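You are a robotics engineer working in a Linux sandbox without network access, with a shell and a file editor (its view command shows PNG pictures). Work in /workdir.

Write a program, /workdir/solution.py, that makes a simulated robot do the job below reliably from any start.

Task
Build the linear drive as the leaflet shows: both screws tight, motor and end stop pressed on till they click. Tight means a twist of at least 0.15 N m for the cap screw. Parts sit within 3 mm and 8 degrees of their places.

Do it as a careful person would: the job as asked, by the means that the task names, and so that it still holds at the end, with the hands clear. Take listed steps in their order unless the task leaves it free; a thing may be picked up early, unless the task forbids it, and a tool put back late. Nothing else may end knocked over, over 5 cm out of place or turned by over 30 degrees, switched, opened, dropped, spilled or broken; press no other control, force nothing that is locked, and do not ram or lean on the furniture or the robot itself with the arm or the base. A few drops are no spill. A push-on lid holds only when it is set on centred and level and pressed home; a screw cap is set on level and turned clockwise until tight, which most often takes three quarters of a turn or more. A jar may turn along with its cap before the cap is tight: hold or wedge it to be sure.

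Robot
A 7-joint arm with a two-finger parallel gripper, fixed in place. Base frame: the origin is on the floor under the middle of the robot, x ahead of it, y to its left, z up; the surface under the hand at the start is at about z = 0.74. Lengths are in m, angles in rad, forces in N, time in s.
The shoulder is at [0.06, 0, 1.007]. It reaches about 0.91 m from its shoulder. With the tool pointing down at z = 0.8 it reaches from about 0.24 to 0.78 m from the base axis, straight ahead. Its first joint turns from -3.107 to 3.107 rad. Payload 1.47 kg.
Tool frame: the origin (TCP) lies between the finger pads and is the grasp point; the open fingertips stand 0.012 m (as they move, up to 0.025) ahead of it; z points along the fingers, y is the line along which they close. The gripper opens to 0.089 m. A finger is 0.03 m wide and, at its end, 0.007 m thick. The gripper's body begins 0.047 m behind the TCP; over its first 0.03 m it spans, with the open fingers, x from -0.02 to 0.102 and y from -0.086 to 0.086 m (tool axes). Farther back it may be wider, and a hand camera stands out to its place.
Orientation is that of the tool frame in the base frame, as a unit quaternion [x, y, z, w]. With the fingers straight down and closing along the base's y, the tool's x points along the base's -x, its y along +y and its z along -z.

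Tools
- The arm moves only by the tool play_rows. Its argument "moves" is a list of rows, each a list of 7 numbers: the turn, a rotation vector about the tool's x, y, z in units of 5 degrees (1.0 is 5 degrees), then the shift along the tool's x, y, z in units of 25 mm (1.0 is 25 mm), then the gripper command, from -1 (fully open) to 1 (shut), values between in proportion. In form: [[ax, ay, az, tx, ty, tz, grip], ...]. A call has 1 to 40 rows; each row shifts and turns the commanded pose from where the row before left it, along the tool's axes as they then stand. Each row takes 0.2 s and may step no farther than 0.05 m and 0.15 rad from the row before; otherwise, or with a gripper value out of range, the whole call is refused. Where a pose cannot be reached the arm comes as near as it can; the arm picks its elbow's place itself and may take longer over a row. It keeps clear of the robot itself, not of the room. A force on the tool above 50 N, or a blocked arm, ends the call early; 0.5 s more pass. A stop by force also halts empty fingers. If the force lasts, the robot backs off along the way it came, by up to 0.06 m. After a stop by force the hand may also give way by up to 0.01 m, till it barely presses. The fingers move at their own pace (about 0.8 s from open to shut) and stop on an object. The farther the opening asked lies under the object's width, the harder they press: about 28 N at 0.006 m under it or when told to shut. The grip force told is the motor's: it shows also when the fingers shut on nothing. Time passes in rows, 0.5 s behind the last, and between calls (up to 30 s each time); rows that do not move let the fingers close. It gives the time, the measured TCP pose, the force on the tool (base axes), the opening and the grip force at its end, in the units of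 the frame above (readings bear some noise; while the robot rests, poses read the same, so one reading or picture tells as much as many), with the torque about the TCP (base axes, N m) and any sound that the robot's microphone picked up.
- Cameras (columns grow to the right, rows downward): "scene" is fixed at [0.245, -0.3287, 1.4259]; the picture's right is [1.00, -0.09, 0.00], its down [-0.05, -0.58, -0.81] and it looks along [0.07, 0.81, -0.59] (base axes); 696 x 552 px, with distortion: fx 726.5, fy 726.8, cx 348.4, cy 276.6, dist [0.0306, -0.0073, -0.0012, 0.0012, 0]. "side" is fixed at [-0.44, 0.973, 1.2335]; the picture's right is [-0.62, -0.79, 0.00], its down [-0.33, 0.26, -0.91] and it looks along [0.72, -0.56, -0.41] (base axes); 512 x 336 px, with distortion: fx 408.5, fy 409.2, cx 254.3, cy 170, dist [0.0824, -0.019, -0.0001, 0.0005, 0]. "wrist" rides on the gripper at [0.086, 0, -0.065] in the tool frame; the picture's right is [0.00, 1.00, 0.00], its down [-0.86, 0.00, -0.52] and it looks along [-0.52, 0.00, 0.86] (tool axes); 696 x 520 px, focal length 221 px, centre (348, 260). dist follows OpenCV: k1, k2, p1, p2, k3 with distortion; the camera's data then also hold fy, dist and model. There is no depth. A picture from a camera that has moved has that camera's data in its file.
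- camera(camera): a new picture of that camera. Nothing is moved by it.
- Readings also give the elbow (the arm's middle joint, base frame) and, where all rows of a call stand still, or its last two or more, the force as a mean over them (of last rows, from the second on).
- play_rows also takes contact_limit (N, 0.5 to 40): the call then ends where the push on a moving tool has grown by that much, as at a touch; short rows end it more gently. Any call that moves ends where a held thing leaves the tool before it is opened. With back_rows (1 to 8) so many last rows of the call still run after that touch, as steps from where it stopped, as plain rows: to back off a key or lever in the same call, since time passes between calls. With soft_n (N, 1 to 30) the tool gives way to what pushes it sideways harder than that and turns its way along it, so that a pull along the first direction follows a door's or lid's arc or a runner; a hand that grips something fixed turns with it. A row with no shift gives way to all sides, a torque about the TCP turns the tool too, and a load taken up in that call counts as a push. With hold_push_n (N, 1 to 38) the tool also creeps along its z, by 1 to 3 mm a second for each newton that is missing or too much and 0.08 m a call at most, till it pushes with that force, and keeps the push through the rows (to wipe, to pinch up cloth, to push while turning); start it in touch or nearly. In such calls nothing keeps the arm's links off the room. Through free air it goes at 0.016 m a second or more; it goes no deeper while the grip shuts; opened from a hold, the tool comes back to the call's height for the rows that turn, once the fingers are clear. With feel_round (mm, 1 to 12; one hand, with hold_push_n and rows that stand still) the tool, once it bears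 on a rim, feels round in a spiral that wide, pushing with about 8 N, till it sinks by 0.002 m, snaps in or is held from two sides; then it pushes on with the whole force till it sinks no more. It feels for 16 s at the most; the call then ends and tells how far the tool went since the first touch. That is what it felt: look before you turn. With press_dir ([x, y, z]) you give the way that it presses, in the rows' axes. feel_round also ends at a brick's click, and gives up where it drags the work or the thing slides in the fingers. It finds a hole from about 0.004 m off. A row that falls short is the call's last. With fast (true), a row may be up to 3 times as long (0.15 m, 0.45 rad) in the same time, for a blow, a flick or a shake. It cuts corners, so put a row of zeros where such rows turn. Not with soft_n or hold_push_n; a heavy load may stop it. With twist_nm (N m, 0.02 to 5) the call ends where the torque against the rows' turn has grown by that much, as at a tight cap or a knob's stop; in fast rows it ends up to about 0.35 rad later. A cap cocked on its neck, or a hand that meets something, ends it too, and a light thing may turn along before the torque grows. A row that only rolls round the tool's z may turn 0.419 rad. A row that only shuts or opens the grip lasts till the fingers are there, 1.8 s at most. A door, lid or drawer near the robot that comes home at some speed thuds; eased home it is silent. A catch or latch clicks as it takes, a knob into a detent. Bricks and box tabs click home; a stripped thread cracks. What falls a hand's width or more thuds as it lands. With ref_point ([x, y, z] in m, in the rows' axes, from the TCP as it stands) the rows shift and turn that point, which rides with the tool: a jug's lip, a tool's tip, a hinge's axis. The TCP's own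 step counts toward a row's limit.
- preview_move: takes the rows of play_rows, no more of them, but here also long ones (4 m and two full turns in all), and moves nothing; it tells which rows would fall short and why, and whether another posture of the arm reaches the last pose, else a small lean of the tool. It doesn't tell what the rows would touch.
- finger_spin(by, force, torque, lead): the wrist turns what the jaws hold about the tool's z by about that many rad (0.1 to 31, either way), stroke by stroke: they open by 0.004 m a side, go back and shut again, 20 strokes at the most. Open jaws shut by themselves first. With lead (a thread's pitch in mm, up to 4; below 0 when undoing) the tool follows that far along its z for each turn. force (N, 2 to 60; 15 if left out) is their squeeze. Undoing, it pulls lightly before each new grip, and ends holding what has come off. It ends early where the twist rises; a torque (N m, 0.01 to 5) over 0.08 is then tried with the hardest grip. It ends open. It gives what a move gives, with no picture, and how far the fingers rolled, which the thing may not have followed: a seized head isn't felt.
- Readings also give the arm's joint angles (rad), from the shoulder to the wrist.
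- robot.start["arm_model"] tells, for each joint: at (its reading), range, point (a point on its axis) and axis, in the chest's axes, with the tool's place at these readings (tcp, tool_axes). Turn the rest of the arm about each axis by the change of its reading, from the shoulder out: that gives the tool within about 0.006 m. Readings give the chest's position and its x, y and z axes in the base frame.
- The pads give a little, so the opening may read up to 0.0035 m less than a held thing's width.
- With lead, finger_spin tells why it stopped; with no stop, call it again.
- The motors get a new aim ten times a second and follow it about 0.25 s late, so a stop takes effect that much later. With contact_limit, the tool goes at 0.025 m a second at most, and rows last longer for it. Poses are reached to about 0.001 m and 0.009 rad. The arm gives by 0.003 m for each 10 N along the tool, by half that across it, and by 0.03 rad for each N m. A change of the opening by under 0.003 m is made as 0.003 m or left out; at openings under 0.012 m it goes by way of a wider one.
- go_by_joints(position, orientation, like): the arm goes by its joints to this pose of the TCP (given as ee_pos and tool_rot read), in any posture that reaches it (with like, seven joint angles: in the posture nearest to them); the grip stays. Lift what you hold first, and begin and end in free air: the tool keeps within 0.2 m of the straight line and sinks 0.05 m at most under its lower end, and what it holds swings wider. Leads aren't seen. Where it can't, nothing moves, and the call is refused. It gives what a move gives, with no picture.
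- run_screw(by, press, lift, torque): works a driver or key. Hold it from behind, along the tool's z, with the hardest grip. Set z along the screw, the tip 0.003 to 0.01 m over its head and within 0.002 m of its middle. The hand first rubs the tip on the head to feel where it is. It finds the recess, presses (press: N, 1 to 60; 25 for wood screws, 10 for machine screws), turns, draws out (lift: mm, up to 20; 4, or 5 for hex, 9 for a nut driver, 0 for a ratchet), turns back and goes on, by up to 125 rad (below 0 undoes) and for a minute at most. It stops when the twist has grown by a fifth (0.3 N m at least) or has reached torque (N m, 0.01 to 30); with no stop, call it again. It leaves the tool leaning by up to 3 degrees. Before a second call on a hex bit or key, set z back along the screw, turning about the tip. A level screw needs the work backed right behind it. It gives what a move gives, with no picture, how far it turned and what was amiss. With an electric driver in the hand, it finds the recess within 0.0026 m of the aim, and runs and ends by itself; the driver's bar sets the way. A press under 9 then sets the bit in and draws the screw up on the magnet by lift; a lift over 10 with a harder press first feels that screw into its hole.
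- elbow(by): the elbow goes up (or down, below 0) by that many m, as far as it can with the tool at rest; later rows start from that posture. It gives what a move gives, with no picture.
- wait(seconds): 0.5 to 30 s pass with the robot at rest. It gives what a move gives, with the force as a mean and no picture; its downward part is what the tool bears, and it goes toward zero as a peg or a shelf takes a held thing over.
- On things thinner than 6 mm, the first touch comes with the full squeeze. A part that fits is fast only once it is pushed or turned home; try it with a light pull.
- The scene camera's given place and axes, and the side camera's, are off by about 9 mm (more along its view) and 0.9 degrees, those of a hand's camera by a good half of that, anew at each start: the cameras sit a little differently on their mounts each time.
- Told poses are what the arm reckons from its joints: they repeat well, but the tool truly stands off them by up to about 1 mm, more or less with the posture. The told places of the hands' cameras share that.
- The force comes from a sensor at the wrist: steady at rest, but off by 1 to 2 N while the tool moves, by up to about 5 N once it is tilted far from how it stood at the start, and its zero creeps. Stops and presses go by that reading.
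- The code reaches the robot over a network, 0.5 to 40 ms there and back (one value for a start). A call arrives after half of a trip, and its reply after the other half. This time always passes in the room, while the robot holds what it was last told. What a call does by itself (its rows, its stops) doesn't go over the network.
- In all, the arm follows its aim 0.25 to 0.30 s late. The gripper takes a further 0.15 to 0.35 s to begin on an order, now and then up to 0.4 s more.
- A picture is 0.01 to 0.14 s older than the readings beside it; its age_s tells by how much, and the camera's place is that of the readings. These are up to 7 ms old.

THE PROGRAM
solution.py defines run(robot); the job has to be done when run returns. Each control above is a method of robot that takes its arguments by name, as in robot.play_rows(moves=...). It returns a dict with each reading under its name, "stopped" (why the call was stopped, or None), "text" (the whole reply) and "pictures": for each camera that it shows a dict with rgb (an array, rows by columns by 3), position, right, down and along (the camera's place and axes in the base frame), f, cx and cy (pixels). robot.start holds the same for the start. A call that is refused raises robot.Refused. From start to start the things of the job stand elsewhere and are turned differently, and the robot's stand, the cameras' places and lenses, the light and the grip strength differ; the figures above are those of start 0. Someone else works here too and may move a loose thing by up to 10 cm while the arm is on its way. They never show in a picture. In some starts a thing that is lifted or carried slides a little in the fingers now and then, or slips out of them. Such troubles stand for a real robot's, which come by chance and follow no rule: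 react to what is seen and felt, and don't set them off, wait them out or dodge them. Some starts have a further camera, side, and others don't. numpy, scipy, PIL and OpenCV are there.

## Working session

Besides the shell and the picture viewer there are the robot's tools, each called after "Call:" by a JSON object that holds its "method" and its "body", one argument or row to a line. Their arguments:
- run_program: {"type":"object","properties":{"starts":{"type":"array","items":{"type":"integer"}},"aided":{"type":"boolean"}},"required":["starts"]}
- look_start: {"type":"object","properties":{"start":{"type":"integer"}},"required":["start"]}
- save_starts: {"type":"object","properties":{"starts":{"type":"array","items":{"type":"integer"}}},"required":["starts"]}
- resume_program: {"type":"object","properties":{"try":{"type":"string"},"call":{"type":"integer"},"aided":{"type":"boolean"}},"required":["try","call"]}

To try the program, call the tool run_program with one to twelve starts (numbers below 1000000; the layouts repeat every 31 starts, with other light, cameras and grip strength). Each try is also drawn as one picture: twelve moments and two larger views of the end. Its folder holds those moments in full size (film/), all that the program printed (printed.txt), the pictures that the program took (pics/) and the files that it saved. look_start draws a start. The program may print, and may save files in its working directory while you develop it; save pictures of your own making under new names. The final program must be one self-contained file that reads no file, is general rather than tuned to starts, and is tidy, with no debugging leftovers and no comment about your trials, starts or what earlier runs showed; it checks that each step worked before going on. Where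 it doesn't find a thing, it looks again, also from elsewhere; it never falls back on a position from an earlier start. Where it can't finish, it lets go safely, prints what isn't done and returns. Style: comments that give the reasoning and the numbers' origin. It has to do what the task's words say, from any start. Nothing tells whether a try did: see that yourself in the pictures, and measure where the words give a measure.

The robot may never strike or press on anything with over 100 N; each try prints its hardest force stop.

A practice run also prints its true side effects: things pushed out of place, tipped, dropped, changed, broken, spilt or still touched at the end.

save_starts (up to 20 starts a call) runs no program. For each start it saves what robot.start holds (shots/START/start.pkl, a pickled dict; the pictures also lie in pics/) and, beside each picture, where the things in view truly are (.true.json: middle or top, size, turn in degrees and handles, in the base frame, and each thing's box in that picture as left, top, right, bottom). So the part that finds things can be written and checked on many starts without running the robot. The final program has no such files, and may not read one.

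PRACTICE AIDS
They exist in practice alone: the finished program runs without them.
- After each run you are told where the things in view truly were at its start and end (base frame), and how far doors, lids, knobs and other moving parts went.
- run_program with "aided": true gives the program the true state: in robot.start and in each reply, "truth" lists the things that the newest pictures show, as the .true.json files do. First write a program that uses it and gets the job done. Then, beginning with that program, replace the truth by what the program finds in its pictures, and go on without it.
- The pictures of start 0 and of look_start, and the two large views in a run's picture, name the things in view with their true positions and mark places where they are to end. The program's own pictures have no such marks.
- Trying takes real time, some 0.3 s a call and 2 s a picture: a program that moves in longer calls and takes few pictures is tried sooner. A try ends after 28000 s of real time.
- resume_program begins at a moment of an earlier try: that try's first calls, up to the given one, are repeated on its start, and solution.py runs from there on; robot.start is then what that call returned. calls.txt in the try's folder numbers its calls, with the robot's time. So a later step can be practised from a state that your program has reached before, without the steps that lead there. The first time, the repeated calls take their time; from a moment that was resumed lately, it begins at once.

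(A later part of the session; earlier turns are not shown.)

Call:
{"method": "run_program", "body": {
  "starts": [31,33,40,48,52,57],
  "aided": true
}}

```text
start 31: the program ran to its end; ended at 833 s after 582 calls; force stops 0; side effects: none; picture: runs/024_start31/film.png
truly, at the start (base frame, m): small black ball bearing middle [0.001, 0.637, 0.745], turned -68.0 degrees; white gear wheel middle [0.156, 0.513, 0.751], turned -1.0 degrees; brass pinion middle [0.182, 0.39, 0.752], turned -76.0 degrees; short threaded spindle middle [0.495, 0.41, 0.835], turned -45.0 degrees; blue housing cover middle [0.13, 0.697, 0.748], turned -103.0 degrees; large orange ball bearing middle [0.077, 0.569, 0.746], turned -134.0 degrees; red buffer ring middle [0.274, 0.251, 0.745], turned 35.0 degrees; bronze half nut middle [0.097, 0.397, 0.753], turned 125.0 degrees; bronze half nut middle [0.269, 0.409, 0.753], turned -129.0 degrees; green nut carriage middle [0.576, 0.434, 0.757], turned -151.0 degrees; cap screw middle [0.384, 0.613, 0.75], turned 138.0 degrees; cap screw middle [0.509, 0.488, 0.75], turned -147.0 degrees; yellow end stop middle [0.641, 0.4, 0.749], turned -142.0 degrees; black motor middle [0.448, 0.499, 0.778], turned 179.0 degrees; tee handled hex key middle [0.495, 0.276, 0.798], turned -45.0 degrees; gear housing middle [0.339, 0.481, 0.77], turned -45.0 degrees
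truly, at the end (base frame, m): small black ball bearing middle [0.152, 0.626, 0.745], turned 118.0 degrees; white gear wheel middle [0.349, 0.459, 0.806], turned -44.0 degrees; brass pinion middle [0.293, 0.361, 0.752], turned -102.0 degrees; short threaded spindle middle [0.226, 0.363, 0.749], turned -28.0 degrees; blue housing cover middle [0.28, 0.489, 0.796], turned -151.0 degrees; large orange ball bearing middle [0.244, 0.657, 0.746], turned -73.0 degrees; red buffer ring middle [0.378, 0.371, 0.749], turned 64.0 degrees; bronze half nut middle [0.395, 0.64, 0.747], turned 45.0 degrees; bronze half nut middle [0.237, 0.428, 0.753], turned -44.0 degrees; green nut carriage middle [0.181, 0.555, 0.757], turned -83.0 degrees; cap screw middle [0.36, 0.657, 0.746], turned -22.0 degrees; cap screw middle [0.317, 0.39, 0.746], turned 129.0 degrees; yellow end stop middle [0.36, 0.313, 0.749], turned -51.0 degrees; black motor middle [0.331, 0.332, 0.759], turned 172.0 degrees; tee handled hex key middle [0.597, 0.281, 0.749], turned 171.0 degrees; gear housing middle [0.339, 0.481, 0.77], turned -45.0 degrees

start 33: the program ran to its end; ended at 749 s after 523 calls; force stops 0; side effects: drive key on the floor; picture: runs/024_start33/film.png
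truly, at the start (base frame, m): small black ball bearing middle [0.094, 0.425, 0.745], turned -161.0 degrees; white gear wheel middle [0.029, 0.672, 0.751], turned -147.0 degrees; brass pinion middle [0.313, 0.637, 0.752], turned -100.0 degrees; short threaded spindle middle [0.495, 0.41, 0.835], turned -45.0 degrees; blue housing cover middle [0.188, 0.684, 0.748], turned 143.0 degrees; large orange ball bearing middle [-0.018, 0.539, 0.746], turned -46.0 degrees; red buffer ring middle [0.175, 0.514, 0.745], turned -156.0 degrees; bronze half nut middle [0.189, 0.418, 0.753], turned -90.0 degrees; bronze half nut middle [0.378, 0.155, 0.753], turned -30.0 degrees; green nut carriage middle [0.434, 0.342, 0.757], turned 33.0 degrees; cap screw middle [0.322, 0.369, 0.75], turned 32.0 degrees; cap screw middle [0.259, 0.25, 0.75], turned 23.0 degrees; yellow end stop middle [0.532, 0.206, 0.749], turned -77.0 degrees; black motor middle [0.373, 0.3, 0.778], turned -163.0 degrees; tee handled hex key middle [0.495, 0.276, 0.798], turned -45.0 degrees; gear housing middle [0.339, 0.481, 0.77], turned -45.0 degrees
truly, at the end (base frame, m): small black ball bearing middle [0.257, 0.633, 0.745], turned -19.0 degrees; white gear wheel middle [0.342, 0.492, 0.78], turned -64.0 degrees; brass pinion middle [0.313, 0.637, 0.752], turned -100.0 degrees; short threaded spindle middle [0.367, 0.59, 0.777], turned 131.0 degrees; blue housing cover middle [0.282, 0.416, 0.778], turned 57.0 degrees; large orange ball bearing middle [0.452, 0.407, 0.749], turned -132.0 degrees; red buffer ring middle [0.487, 0.482, 0.745], turned -100.0 degrees; bronze half nut middle [0.189, 0.417, 0.753], turned -90.0 degrees; bronze half nut middle [0.132, 0.489, 0.747], turned -103.0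 degrees; green nut carriage middle [0.406, 0.328, 0.76], turned 139.0 degrees; cap screw middle [0.123, 0.639, 0.75], turned -38.0 degrees; cap screw middle [0.393, 0.469, 0.797], turned 89.0 degrees; yellow end stop middle [0.254, 0.432, 0.749], turned -46.0 degrees; black motor middle [0.332, 0.27, 0.759], turned 127.0 degrees; gear housing middle [0.34, 0.481, 0.77], turned -45.0 degrees; leaflet middle [0.48, 0.767, 0.873], turned -45.0 degrees

start 40: the program ran to its end; ended at 766 s after 550 calls; force stops 0; side effects: nut carriage on the floor; drive motor was dropped, not set down; nut carriage was dropped, not set down; drive pinion was dropped, not set down; picture: runs/024_start40/film.png
truly, at the start (base frame, m): small black ball bearing middle [0.005, 0.576, 0.745], turned -107.0 degrees; white gear wheel middle [0.09, 0.624, 0.751], turned -148.0 degrees; brass pinion middle [0.287, 0.287, 0.752], turned -178.0 degrees; short threaded spindle middle [0.495, 0.41, 0.835], turned -45.0 degrees; blue housing cover middle [0.193, 0.728, 0.748], turned -51.0 degrees; large orange ball bearing middle [0.141, 0.508, 0.746], turned 126.0 degrees; red buffer ring middle [0.356, 0.61, 0.745], turned -161.0 degrees; bronze half nut middle [0.179, 0.321, 0.753], turned -59.0 degrees; bronze half nut middle [0.201, 0.538, 0.753], turned 171.0 degrees; green nut carriage middle [0.382, 0.144, 0.757], turned 177.0 degrees; cap screw middle [0.145, 0.386, 0.75], turned -67.0 degrees; cap screw middle [0.675, 0.368, 0.75], turned -112.0 degrees; yellow end stop middle [0.25, 0.422, 0.749], turned 74.0 degrees; black motor middle [0.595, 0.413, 0.778], turned -2.0 degrees; tee handled hex key middle [0.495, 0.276, 0.798], turned -45.0 degrees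; gear housing middle [0.339, 0.481, 0.77], turned -45.0 degrees
truly, at the end (base frame, m): small black ball bearing middle [0.311, 0.645, 0.745], turned 37.0 degrees; white gear wheel middle [0.474, 0.486, 0.754], turned -147.0 degrees; brass pinion middle [0.476, 0.316, 0.756], turned -164.0 degrees; short threaded spindle middle [0.283, 0.557, 0.784], turned 143.0 degrees; blue housing cover middle [0.089, 0.526, 0.748], turned 15.0 degrees; large orange ball bearing middle [0.261, 0.36, 0.746], turned 151.0 degrees; red buffer ring middle [0.356, 0.61, 0.745], turned -161.0 degrees; bronze half nut middle [0.308, 0.326, 0.747], turned -139.0 degrees; bronze half nut middle [0.201, 0.538, 0.753], turned 171.0 degrees; green nut carriage middle [-0.739, 1.289, 0.02], turned 10.0 degrees; cap screw middle [0.285, 0.407, 0.746], turned -13.0 degrees; cap screw middle [0.461, 0.4, 0.749], turned -74.0 degrees; yellow end stop middle [0.309, 0.405, 0.753], turned 135.0 degrees; black motor middle [0.372, 0.333, 0.759], turned 45.0 degrees; tee handled hex key middle [0.375, 0.52, 0.793], turned 106.0 degrees; gear housing middle [0.339, 0.481, 0.77], turned -45.0 degrees

start 48: the program ran to its end; ended at 612 s after 441 calls; force stops 0; side effects: none; picture: runs/024_start48/film.png
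truly, at the start (base frame, m): small black ball bearing middle [0.587, 0.331, 0.745], turned -106.0 degrees; white gear wheel middle [0.383, 0.49, 0.751], turned -109.0 degrees; brass pinion middle [0.687, 0.194, 0.752], turned 49.0 degrees; short threaded spindle middle [0.59, 0.04, 0.835], turned -90.0 degrees; blue housing cover middle [0.634, 0.547, 0.748], turned -117.0 degrees; large orange ball bearing middle [0.659, 0.283, 0.746], turned -33.0 degrees; red buffer ring middle [0.357, -0.039, 0.745], turned -171.0 degrees; bronze half nut middle [0.645, 0.008, 0.753], turned 117.0 degrees; bronze half nut middle [0.379, 0.283, 0.753], turned 105.0 degrees; green nut carriage middle [0.417, 0.115, 0.757], turned -26.0 degrees; cap screw middle [0.679, 0.101, 0.75], turned 21.0 degrees; cap screw middle [0.647, 0.118, 0.75], turned 107.0 degrees; yellow end stop middle [0.669, -0.136, 0.749], turned 123.0 degrees; black motor middle [0.412, 0.194, 0.778], turned 147.0 degrees; gear housing middle [0.53, 0.2, 0.77], turned -90.0 degrees; tee handled hex key middle [0.495, -0.055, 0.798], turned -90.0 degrees
truly, at the end (base frame, m): small black ball bearing middle [0.587, 0.331, 0.745], turned -106.0 degrees; white gear wheel middle [0.555, 0.295, 0.775], turned -108.0 degrees; brass pinion middle [0.425, 0.189, 0.755], turned -62.0 degrees; short threaded spindle middle [0.385, 0.318, 0.83], turned -14.0 degrees; blue housing cover middle [0.634, 0.547, 0.748], turned -117.0 degrees; large orange ball bearing middle [0.519, 0.215, 0.762], turned -87.0 degrees; red buffer ring middle [0.63, 0.175, 0.745], turned 13.0 degrees; bronze half nut middle [0.396, 0.253, 0.747], turned -101.0 degrees; bronze half nut middle [0.382, 0.286, 0.753], turned 106.0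 degrees; green nut carriage middle [0.37, 0.106, 0.757], turned -28.0 degrees; cap screw middle [0.448, 0.545, 0.75], turned 51.0 degrees; cap screw middle [0.533, 0.189, 0.762], turned 137.0 degrees; yellow end stop middle [0.387, 0.075, 0.749], turned 155.0 degrees; black motor middle [0.359, 0.205, 0.759], turned 78.0 degrees; gear housing middle [0.53, 0.2, 0.77], turned -90.0 degrees; tee handled hex key middle [0.384, 0.184, 0.765], turned -18.0 degrees

start 52: the program ran to its end; ended at 738 s after 525 calls; force stops 0; side effects: none; picture: runs/024_start52/film.png
truly, at the start (base frame, m): small black ball bearing middle [0.655, -0.038, 0.745], turned -150.0 degrees; white gear wheel middle [0.361, 0.28, 0.751], turned -27.0 degrees; brass pinion middle [0.657, 0.161, 0.752], turned 97.0 degrees; short threaded spindle middle [0.59, -0.11, 0.835], turned -90.0 degrees; blue housing cover middle [0.626, 0.328, 0.748], turned 60.0 degrees; large orange ball bearing middle [0.373, 0.004, 0.746], turned 66.0 degrees; red buffer ring middle [0.335, -0.084, 0.745], turned -64.0 degrees; bronze half nut middle [0.417, 0.103, 0.753], turned -27.0 degrees; bronze half nut middle [0.329, 0.097, 0.753], turned -94.0 degrees; green nut carriage middle [0.518, -0.096, 0.757], turned -90.0 degrees; cap screw middle [0.67, -0.191, 0.75], turned 128.0 degrees; cap screw middle [0.44, 0.032, 0.75], turned -19.0 degrees; yellow end stop middle [0.738, -0.252, 0.749], turned -168.0 degrees; black motor middle [0.687, 0.056, 0.778], turned -132.0 degrees; gear housing middle [0.53, 0.05, 0.77], turned -90.0 degrees; tee handled hex key middle [0.495, -0.205, 0.798], turned -90.0 degrees
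truly, at the end (base frame, m): small black ball bearing middle [0.576, 0.064, 0.792], turned -150.0 degrees; white gear wheel middle [0.528, 0.315, 0.751], turned -15.0 degrees; brass pinion middle [0.328, 0.103, 0.758], turned 67.0 degrees; short threaded spindle middle [0.378, 0.043, 0.749], turned 64.0 degrees; blue housing cover middle [0.457, -0.078, 0.748], turned -9.0 degrees; large orange ball bearing middle [0.367, 0.001, 0.746], turned 59.0 degrees; red buffer ring middle [0.458, 0.217, 0.745], turned 1.0 degrees; bronze half nut middle [0.453, 0.16, 0.747], turned -87.0 degrees; bronze half nut middle [0.303, 0.066, 0.753], turned -119.0 degrees; green nut carriage middle [0.389, 0.124, 0.757], turned -105.0 degrees; cap screw middle [0.536, 0.067, 0.757], turned -67.0 degrees; cap screw middle [0.64, 0.132, 0.746], turned 154.0 degrees; yellow end stop middle [0.701, 0.132, 0.753], turned 176.0 degrees; black motor middle [0.333, -0.072, 0.759], turned -57.0 degrees; tee handled hex key middle [0.34, 0.063, 0.76], turned -56.0 degrees; gear housing middle [0.53, 0.05, 0.77], turned -90.0 degrees

start 57: the program ran to its end; ended at 719 s after 532 calls; force stops 0; side effects: drive key on the floor; half nut0 was dropped, not set down; half nut1 was dropped, not set down; gear wheel was dropped, not set down; picture: runs/024_start57/film.png
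truly, at the start (base frame, m): small black ball bearing middle [0.214, 0.366, 0.745], turned -152.0 degrees; white gear wheel middle [0.224, 0.539, 0.751], turned -179.0 degrees; brass pinion middle [0.125, 0.473, 0.752], turned -146.0 degrees; short threaded spindle middle [0.566, 0.41, 0.835], turned -45.0 degrees; blue housing cover middle [0.287, 0.694, 0.748], turned 106.0 degrees; large orange ball bearing middle [0.275, 0.413, 0.746], turned 71.0 degrees; red buffer ring middle [0.367, 0.263, 0.745], turned -55.0 degrees; bronze half nut middle [0.274, 0.291, 0.753], turned 32.0 degrees; bronze half nut middle [0.049, 0.516, 0.753], turned -133.0 degrees; green nut carriage middle [0.362, 0.375, 0.757], turned 28.0 degrees; cap screw middle [0.432, 0.223, 0.75], turned 63.0 degrees; cap screw middle [0.431, 0.134, 0.75], turned 87.0 degrees; yellow end stop middle [0.398, 0.641, 0.749], turned 106.0 degrees; black motor middle [0.495, 0.58, 0.778], turned -93.0 degrees; tee handled hex key middle [0.566, 0.276, 0.798], turned -45.0 degrees; gear housing middle [0.41, 0.481, 0.77], turned -45.0 degrees
truly, at the end (base frame, m): small black ball bearing middle [0.24, 0.502, 0.745], turned 176.0 degrees; white gear wheel middle [0.325, 0.475, 0.779], turned 156.0 degrees; brass pinion middle [0.308, 0.377, 0.752], turned -152.0 degrees; short threaded spindle middle [0.425, 0.456, 0.786], turned 12.0 degrees; blue housing cover middle [0.287, 0.694, 0.748], turned 106.0 degrees; large orange ball bearing middle [0.214, 0.656, 0.746], turned 101.0 degrees; red buffer ring middle [0.516, 0.515, 0.745], turned 69.0 degrees; bronze half nut middle [0.3, 0.599, 0.753], turned -149.0 degrees; bronze half nut middle [0.411, 0.506, 0.763], turned -130.0 degrees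; green nut carriage middle [0.364, 0.37, 0.757], turned 32.0 degrees; cap screw middle [0.173, 0.648, 0.75], turned 120.0 degrees; cap screw middle [0.69, 0.441, 0.745], turned -127.0 degrees; yellow end stop middle [0.448, 0.682, 0.749], turned 108.0 degrees; black motor middle [0.473, 0.179, 0.759], turned -45.0 degrees; gear housing middle [0.41, 0.481, 0.77], turned -45.0 degrees; leaflet middle [0.532, 0.773, 0.873], turned -50.0 degrees
```

```bash
cd /workdir; cat runs/024_*/log.txt | grep -E "DROP" | sort | cut -c6-; cat runs/024_*/log.txt | grep -vE "DROP|find|survey" | cut -c1-150 | head -30
```

```text
black bearing h 0.05 bench v 0.06 moved 0.017 z 0.753 tilt 31 [-0.1292 -0.1074]
black bearing h 0.07 bench v 0.09 moved 0.075 z 0.749 tilt 167 [-0.1768  0.0515]
black bearing h 0.07 over v 0.03 moved 0.006 z 0.792 tilt 0 [-0.0141  0.0459]
black bearing h 0.12 bench v 0.00 moved 0.130 z 0.745 tilt 180 [-0.1365  0.0957]
black bearing h 0.20 over v 0.00 moved 0.153 z 0.745 tilt 0 [-0.2346 -0.0283]
carriage h 0.07 bench v 0.00 moved 0.004 z 0.757 tilt 0 [-0.1639 -0.0581]
carriage h 0.07 bench v 0.07 moved 0.114 z 0.76 tilt 90 [ 0.1548 -0.0611]
carriage h 0.07 over v 0.00 moved 0.080 z 0.757 tilt 180 [-0.0735 -0.141 ]
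carriage h 0.20 over v 0.15 moved 1.337 z 0.02 tilt 90 [-1.3341 -0.1923]
cover h 0.07 bench v 0.05 moved 0.012 z 0.748 tilt 0 [-0.2091 -0.1455]
cover h 0.07 over v 0.02 moved 0.019 z 0.779 tilt 25 [ 0.0042 -0.0843]
cover h 0.07 over v 0.05 moved 0.008 z 0.796 tilt 5 [-0.0472 -0.0349]
cover h 0.12 bench v 0.00 moved 0.034 z 0.791 tilt 20 [ 0.0397 -0.0712]
end stop h 0.03 bench v 0.00 moved 0.012 z 0.749 tilt 0 [-0.0262 -0.0949]
end stop h 0.07 over v 0.00 moved 0.118 z 0.749 tilt 180 [-0.115   0.1683]
end stop h 0.07 over v 0.08 moved 0.128 z 0.753 tilt 90 [-0.0818  0.171 ]
end stop h 0.12 bench v 0.00 moved 0.047 z 0.749 tilt 0 [ 0.1323 -0.1044]
end stop h 0.20 over v 0.00 moved 0.023 z 0.753 tilt 90 [ 0.0319 -0.0753]
end stop h 0.20 over v 0.08 moved 0.169 z 0.749 tilt 0 [ 0.1221 -0.1446]
gear h 0.03 bench v 0.00 moved 0.000 z 0.751 tilt 0 [-0.2652 -0.0016]
gear h 0.07 over v 0.05 moved 0.062 z 0.754 tilt 4 [0.0912 0.0987]
gear h 0.07 over v 0.09 moved 0.023 z 0.775 tilt 47 [-0.0947  0.0245]
gear h 0.20 over v 0.00 moved 0.004 z 0.779 tilt 66 [-0.0556 -0.065 ]
gear h 0.20 over v 0.00 moved 0.012 z 0.806 tilt 12 [ 0.0228 -0.0074]
gear h 0.20 over v 0.00 moved 0.037 z 0.776 tilt 149 [-0.0064  0.0111]
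half nut h 0.03 bench v 0.00 moved 0.005 z 0.747 tilt 90 [-0.1528 -0.1408]
half nut h 0.07 over v 0.07 moved 0.101 z 0.747 tilt 90 [ 0.0871 -0.1318]
half nut h 0.12 bench v 0.00 moved 0.067 z 0.753 tilt 180 [-0.161  0.005]
half nut h 0.20 over v 0.00 moved 0.035 z 0.763 tilt 90 [-0.0167  0.0177]
half nut h 0.20 over v 0.00 moved 0.084 z 0.747 tilt 90 [-0.0528 -0.1345]
half nut h 0.20 over v 0.06 moved 0.114 z 0.747 tilt 90 [-0.0717  0.1525]
key gone
key gone
key h 0.07 bench v 0.10 moved 0.253 z 0.749 tilt 90 [0.3241 0.0417]
key h 0.07 over v 0.00 moved 0.025 z 0.793 tilt 102 [-0.0028  0.0527]
key h 0.20 over v 0.00 moved 0.065 z 0.768 tilt 87 [ 0.0202 -0.1306]
key h 0.20 over v 0.00 moved 0.151 z 0.761 tilt 95 [-0.0156 -0.1951]
motor h 0.05 bench v 0.00 moved 0.064 z 0.759 tilt 90 [ 0.2583 -0.1696]
motor h 0.07 bench v 0.06 moved 0.054 z 0.759 tilt 90 [ 0.0998 -0.1101]
motor h 0.12 bench v 0.04 moved 0.089 z 0.759 tilt 90 [ 0.1214 -0.1974]
motor h 0.12 bench v 0.09 moved 0.056 z 0.759 tilt 90 [ 0.1274 -0.0816]
orange bearing h 0.05 bench v 0.00 moved 0.021 z 0.749 tilt 10 [0.1315 0.0273]
orange bearing h 0.07 bench v 0.11 moved 0.083 z 0.746 tilt 0 [-0.1913  0.0586]
orange bearing h 0.07 over v 0.00 moved 0.018 z 0.762 tilt 0 [-0.0148 -0.0115]
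orange bearing h 0.07 over v 0.06 moved 0.092 z 0.746 tilt 180 [ 0.0299 -0.141 ]
orange bearing h 0.12 bench v 0.00 moved 0.005 z 0.746 tilt 0 [-0.2621 -0.0155]
pinion h 0.07 bench v 0.00 moved 0.053 z 0.761 tilt 32 [-0.0526 -0.197 ]
pinion h 0.07 over v 0.07 moved 0.055 z 0.755 tilt 131 [ 0.0442 -0.1156]
pinion h 0.12 bench v 0.00 moved 0.001 z 0.752 tilt 0 [ 0.046  -0.1114]
pinion h 0.12 bench v 0.00 moved 0.050 z 0.752 tilt 0 [ 0.0017 -0.1463]
pinion h 0.12 bench v 0.15 moved 0.013 z 0.756 tilt 0 [ 0.2129 -0.02  ]
ring h 0.03 bench v 0.00 moved 0.002 z 0.745 tilt 0 [-0.1673 -0.0718]
ring h 0.07 bench v 0.07 moved 0.026 z 0.748 tilt 7 [0.1061 0.0797]
ring h 0.07 bench v 0.11 moved 0.015 z 0.749 tilt 10 [ 0.1055 -0.0492]
ring h 0.07 over v 0.00 moved 0.046 z 0.745 tilt 180 [0.0253 0.0994]
ring h 0.20 over v 0.00 moved 0.048 z 0.745 tilt 180 [0.0511 0.0983]
screw h 0.03 bench v 0.06 moved 0.040 z 0.75 tilt 180 [-0.2652 -0.0411]
screw h 0.05 bench v 0.00 moved 0.000 z 0.75 tilt 0 [-0.2854 -0.0502]
screw h 0.05 bench v 0.00 moved 0.001 z 0.75 tilt 0 [ 0.0637 -0.0867]
screw h 0.05 bench v 0.03 moved 0.072 z 0.745 tilt 75 [0.2265 0.1691]
screw h 0.07 over v 0.00 moved 0.001 z 0.797 tilt 0 [0.0452 0.0288]
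screw h 0.07 over v 0.00 moved 0.043 z 0.746 tilt 76 [-0.082  0.11 ]
screw h 0.07 over v 0.06 moved 0.055 z 0.746 tilt 89 [ 0.0136 -0.0908]
screw h 0.12 bench v 0.09 moved 0.014 z 0.749 tilt 51 [0.1429 0.0288]
screw h 0.20 over v 0.00 moved 0.032 z 0.762 tilt 76 [0.0113 0.0024]
screw h 0.20 over v 0.08 moved 0.056 z 0.757 tilt 76 [-0.0172  0.0059]
screw h 0.20 over v 0.13 moved 0.060 z 0.762 tilt 76 [0.0113 0.0024]
spindle h 0.03 bench v 0.01 moved 0.001 z 0.83 tilt 0 [-0.1179 -0.1455]
spindle h 0.07 over v 0.00 moved 0.088 z 0.786 tilt 75 [ 0.0278 -0.007 ]
spindle h 0.07 over v 0.00 moved 0.101 z 0.749 tilt 91 [ 0.0035 -0.1623]
spindle h 0.07 over v 0.09 moved 0.124 z 0.749 tilt 91 [ 0.0095 -0.1562]
spindle h 0.07 over v 0.10 moved 0.081 z 0.784 tilt 116 [-0.094   0.0151]
spindle h 0.07 over v 0.14 moved 0.105 z 0.777 tilt 112 [-0.058   0.0967]
missed screw 0.0227
END 582 832.9 cpu 77.949469644
missed motor 0.0467
END 523 748.6 cpu 72.144594016
END 550 765.7 cpu 63.086243286
END 441 611.7 cpu 51.096616281
END 525 738.2 cpu 59.779444035
END 532 718.8 cpu 53.547903402
```

```bash
cd /workdir; ls; wc -l src/*.py; cat build.py; cat src/a_base.py src/b_arm.py
```

```text
__pycache__
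a.txt
b.txt
build.py
cal0.npy
cal3.npy
cal6.npy
dev.py
dev0.py
g1.py
g2.py
g3.py
g4.py
geo.pkl
geo.py
gf.py
lm.py
mont.py
pics
rec.py
runs
shots
skip.py
sol.py
solution.py
src
src_v1
st.py
start0
t1.py
t2.py
t3.py
t4.py
t5.py
t6.py
t7.py
t8.py
t9.py
v
vz.py
x1.py
x2.py
x3.py
x4.py
   81 src/a_base.py
  122 src/b_arm.py
  212 src/c_shapes.py
  333 src/d_vision.py
  233 src/e_bench.py
  408 src/f_job.py
 1389 total
import sys,glob
src=''.join(open(f).read() for f in sorted(glob.glob('/workdir/src/*.py')))
open('/workdir/sol.py','w').write(src)
extra=''.join(open('/workdir/'+f).read() for f in sys.argv[1:])
open('/workdir/solution.py','w').write(src+('\n\n'+extra if extra else ''))
import collections
import contextlib
import functools
import itertools

import cv2
import numpy as np
from scipy.optimize import least_squares
from scipy.spatial.transform import Rotation

MM = 1e-3
DEG = np.pi / 180
TABLE = 0.74                        # height of the bench top, from the task
UP = np.array([0.0, 0.0, 1.0])
inv, norm = np.linalg.inv, np.linalg.norm


class Trouble(Exception):
    """A step went wrong in a way that a fresh look and another try may mend."""


class Lost(Trouble):
    """A thing is not where it was believed to be."""


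class Dropped(Lost):
    """The held thing has left the fingers."""


# ---------------------------------------------------------------- poses (4 x 4 matrices, also in stacks)

def wrap(angle, period=2 * np.pi):
    return (angle + period / 2) % period - period / 2


def heading(angle):
    return np.stack([np.cos(angle), np.sin(angle), np.zeros_like(angle, dtype=float)], -1)


def pose(place=(0, 0, 0), turn=(0, 0, 0)):
    """The pose with this origin and this rotation vector."""
    place, turn = np.broadcast_arrays(np.asarray(place, float), np.asarray(turn, float))
    out = np.zeros(place.shape[:-1] + (4, 4))
    out[..., :3, :3] = Rotation.from_rotvec(turn.reshape(-1, 3).copy()).as_matrix().reshape(out[..., :3, :3].shape)
    out[..., :3, 3] = place
    out[..., 3, 3] = 1
    return out


def upright(place, yaw=0.0):
    return pose(place, np.multiply.outer(yaw, UP))


def tool_pose(place, yaw, lean=0.0):
    """Fingers down with the camera side toward yaw; a lean over 0 lifts the camera side."""
    return upright(place, yaw) @ np.diag([1.0, -1, -1, 1]) @ pose(turn=np.multiply.outer(lean, [0, 1, 0]))


def shifted(frame, by):
    return pose(by) @ frame


def apply(frame, points):
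    return np.asarray(points, float) @ np.swapaxes(frame[..., :3, :3], -1, -2) + (
        frame[..., None, :3, 3] if frame.ndim > 2 else frame[:3, 3])


def yaw_of(frame):
    return np.arctan2(frame[..., 1, 0], frame[..., 0, 0])


def tilt_of(frame):
    return np.arccos(np.clip(frame[..., 2, 2], -1, 1))


def turn_of(matrix):
    return Rotation.from_matrix(matrix[..., :3, :3]).as_rotvec()


def unit(vectors):
    return vectors / (norm(vectors, axis=-1, keepdims=True) + 1e-12)


# ---------------------------------------------------------------- the arm

OPEN = 0.0887                       # widest opening, as the gripper reads it


def fingertip(opening):
    """How far the tips stand ahead of the TCP: the fingers swing on 55 mm links (12 mm open, 25 mm at most)."""
    return np.sqrt(0.055 ** 2 - (opening / 2 - 0.0089) ** 2) - 0.030


class Arm:
    """The arm's readings, its kinematics, and moves to poses in the base frame."""

    def __init__(self, robot):
        self.robot = robot
        model = robot.start["arm_model"]
        chest = np.array(robot.start["chest position"])
        self.zero, self.limits = np.array(model["at"]), np.array(model["range"])
        self.pivots = np.array(model["point"]) + chest
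        self.axes = np.array(model["axis"]) / norm(model["axis"], axis=1)[:, None]
        self.home = pose(chest + model["tcp"], turn_of(np.array(model["tool_axes"]).T))
        self.opening, self.laden = OPEN, False
        self.heard = ""
        self.note(robot.start)

    def note(self, reply):
        self.reply = reply
        self.pose = pose(reply["ee_pos"], Rotation.from_quat(reply["tool_rot"]).as_rotvec())
        self.joints = np.array(reply["joint angles"])
        self.force = np.array(reply.get("mean force", reply["ft_force"]))
        self.width = reply["gripper_width"]
        self.heard += str(reply.get("heard") or "") + " "
        if self.laden and (self.width < 3 * MM or "left the tool" in (reply["stopped"] or "")):
            self.laden = False
            raise Dropped("a part has slipped out of the fingers")
        return reply["stopped"]

    def bearing(self, place):
        """The direction from the shoulder to a place."""
        away = place - self.pivots[0]
        return np.arctan2(away[..., 1], away[..., 0])

    def chain(self, joints):
        """Tool poses, joint places and joint axes for a stack of joint angles."""
        frame = np.tile(np.eye(4), (len(joints), 1, 1))
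        pivots, axes = [], []
        for pivot, axis, angle in zip(self.pivots, self.axes, (joints - self.zero).T):
            pivots.append(frame[:, :3, :3] @ pivot + frame[:, :3, 3])
            axes.append(frame[:, :3, :3] @ axis)
            frame = frame @ pose(pivot, np.outer(angle, axis)) @ pose(-pivot)
        return frame @ self.home, np.stack(pivots, 1), np.stack(axes, 1)

    def solve(self, targets, seed=None):
        """Joint angles for a stack of tool poses, and what each posture costs (infinite: out of reach).

        The spare joint keeps the elbow on top, and swings it only to keep the wrist's joints off their stops.
        """
        count = len(targets)
        if seed is None:                            # the wrist may be straight or rolled either way
            rolls = np.repeat([0.0, -1.5, 1.5], count)
            targets = np.tile(targets, (3, 1, 1))
            joints = np.tile([0, 0.3, 0, 1.7, 0, 0.8, 0], (3 * count, 1))
            joints[:, 0], joints[:, 4] = self.bearing(targets[:, :3, 3]), rolls
            joints[:, 6] = wrap(joints[:, 0] - yaw_of(targets) - rolls)
        else:
            joints = np.broadcast_to(seed, (count, 7)).copy()
        for _ in range(18):
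            tool, pivots, axes = self.chain(joints)
            miss = np.c_[targets[:, :3, 3] - tool[:, :3, 3], turn_of(targets @ inv(tool)) * 0.3]
            jacobian = np.concatenate([np.cross(axes, tool[:, None, :3, 3] - pivots), axes * 0.3], 2)
            over = joints - np.clip(joints, self.limits[:, 0] + 0.5, self.limits[:, 1] - 0.5)
            pull = 9 * over + joints * [0, 0, 1, 0, 0.03, 0, 0]
            stiff = 9 * (over != 0) + np.array([0.3, 0.3, 1, 0.3, 0.3, 0.3, 0.3])
            gram = jacobian @ np.swapaxes(jacobian, 1, 2) + 1e-5 * stiff[..., None] * np.eye(7)
            step = np.linalg.solve(gram, jacobian @ miss[..., None] - 1e-5 * pull[..., None])[..., 0]
            joints += step * np.minimum(1, 0.5 / abs(step).max(1, keepdims=True, initial=1e-9))
        # The arm is stretched straight at 0.4 rad of joint 4; nearer than 0.3 rad to that it follows badly.
        good = (norm(miss, axis=1) < MM) & (abs(over).max(1) < 0.35) & (joints[:, 3] > 0.7) & (abs(joints[:, 2]) < 1)
        cost = np.where(good, (pull * joints).sum(1) / 3 + np.maximum(1.1 - joints[:, 3], 0), np.inf)
        best = np.argmin(cost.reshape(-1, count), 0) * count + np.arange(count)
        return joints[best], cost[best]

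    def play(self, rows, **options):
        grip = float(np.clip(1 - 2 * self.opening / OPEN, -1, 1))
        return self.note(self.robot.play_rows(moves=[[*map(float, row), grip] for row in rows], **options))

    def line(self, target, step=0.03, **options):
        """Go straight to a pose in steps of that length and come to rest; tells why it stopped short, if it did."""
        change = inv(self.pose) @ target
        shift, turn = change[:3, 3], turn_of(change)
        count = int(np.clip(np.ceil(max(norm(shift) / step, norm(turn) / 0.1)), 1, 39))
        rows = [np.r_[turn / count / (5 * DEG), pose(turn=-turn * i / count)[:3, :3] @ shift / count / 0.025]
                for i in range(count)]
        return self.play(rows + [np.zeros(6)], **options)

    def reach(self, target):
        """The same through free air, unless the tool is there already."""
        return self.line(target) if norm((target - self.pose)[:3, 3]) > 2 * MM else None

    def rise(self, by, step=0.03, **options):
        return self.line(shifted(self.pose, UP * by), step, **options)

    def home_in(self, target, point=(0, 0, 0), **options):
        """Go to a pose, and mend what is left at that point of the tool's frame: aims come in steps of 0.7 mm."""
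        for _ in range(4):
            if norm((apply(target, point) - apply(self.pose, point)) * [1, 1, 0.5]) < 0.35 * MM:
                break
            if stopped := self.line(target, **options):
                return stopped

    def jump(self, joints):
        """Go by the joints, which also puts the elbow where solve wants it."""
        target = self.chain(joints[None])[0][0]
        quaternion = Rotation.from_matrix(target[:3, :3]).as_quat()
        return self.note(self.robot.go_by_joints(position=target[:3, 3].tolist(), orientation=quaternion.tolist(),
                                                 like=joints.tolist()))

    def grip(self, opening):
        self.opening = min(max(opening, 0.0), OPEN)
        return self.play([np.zeros(6)] * 2)
```

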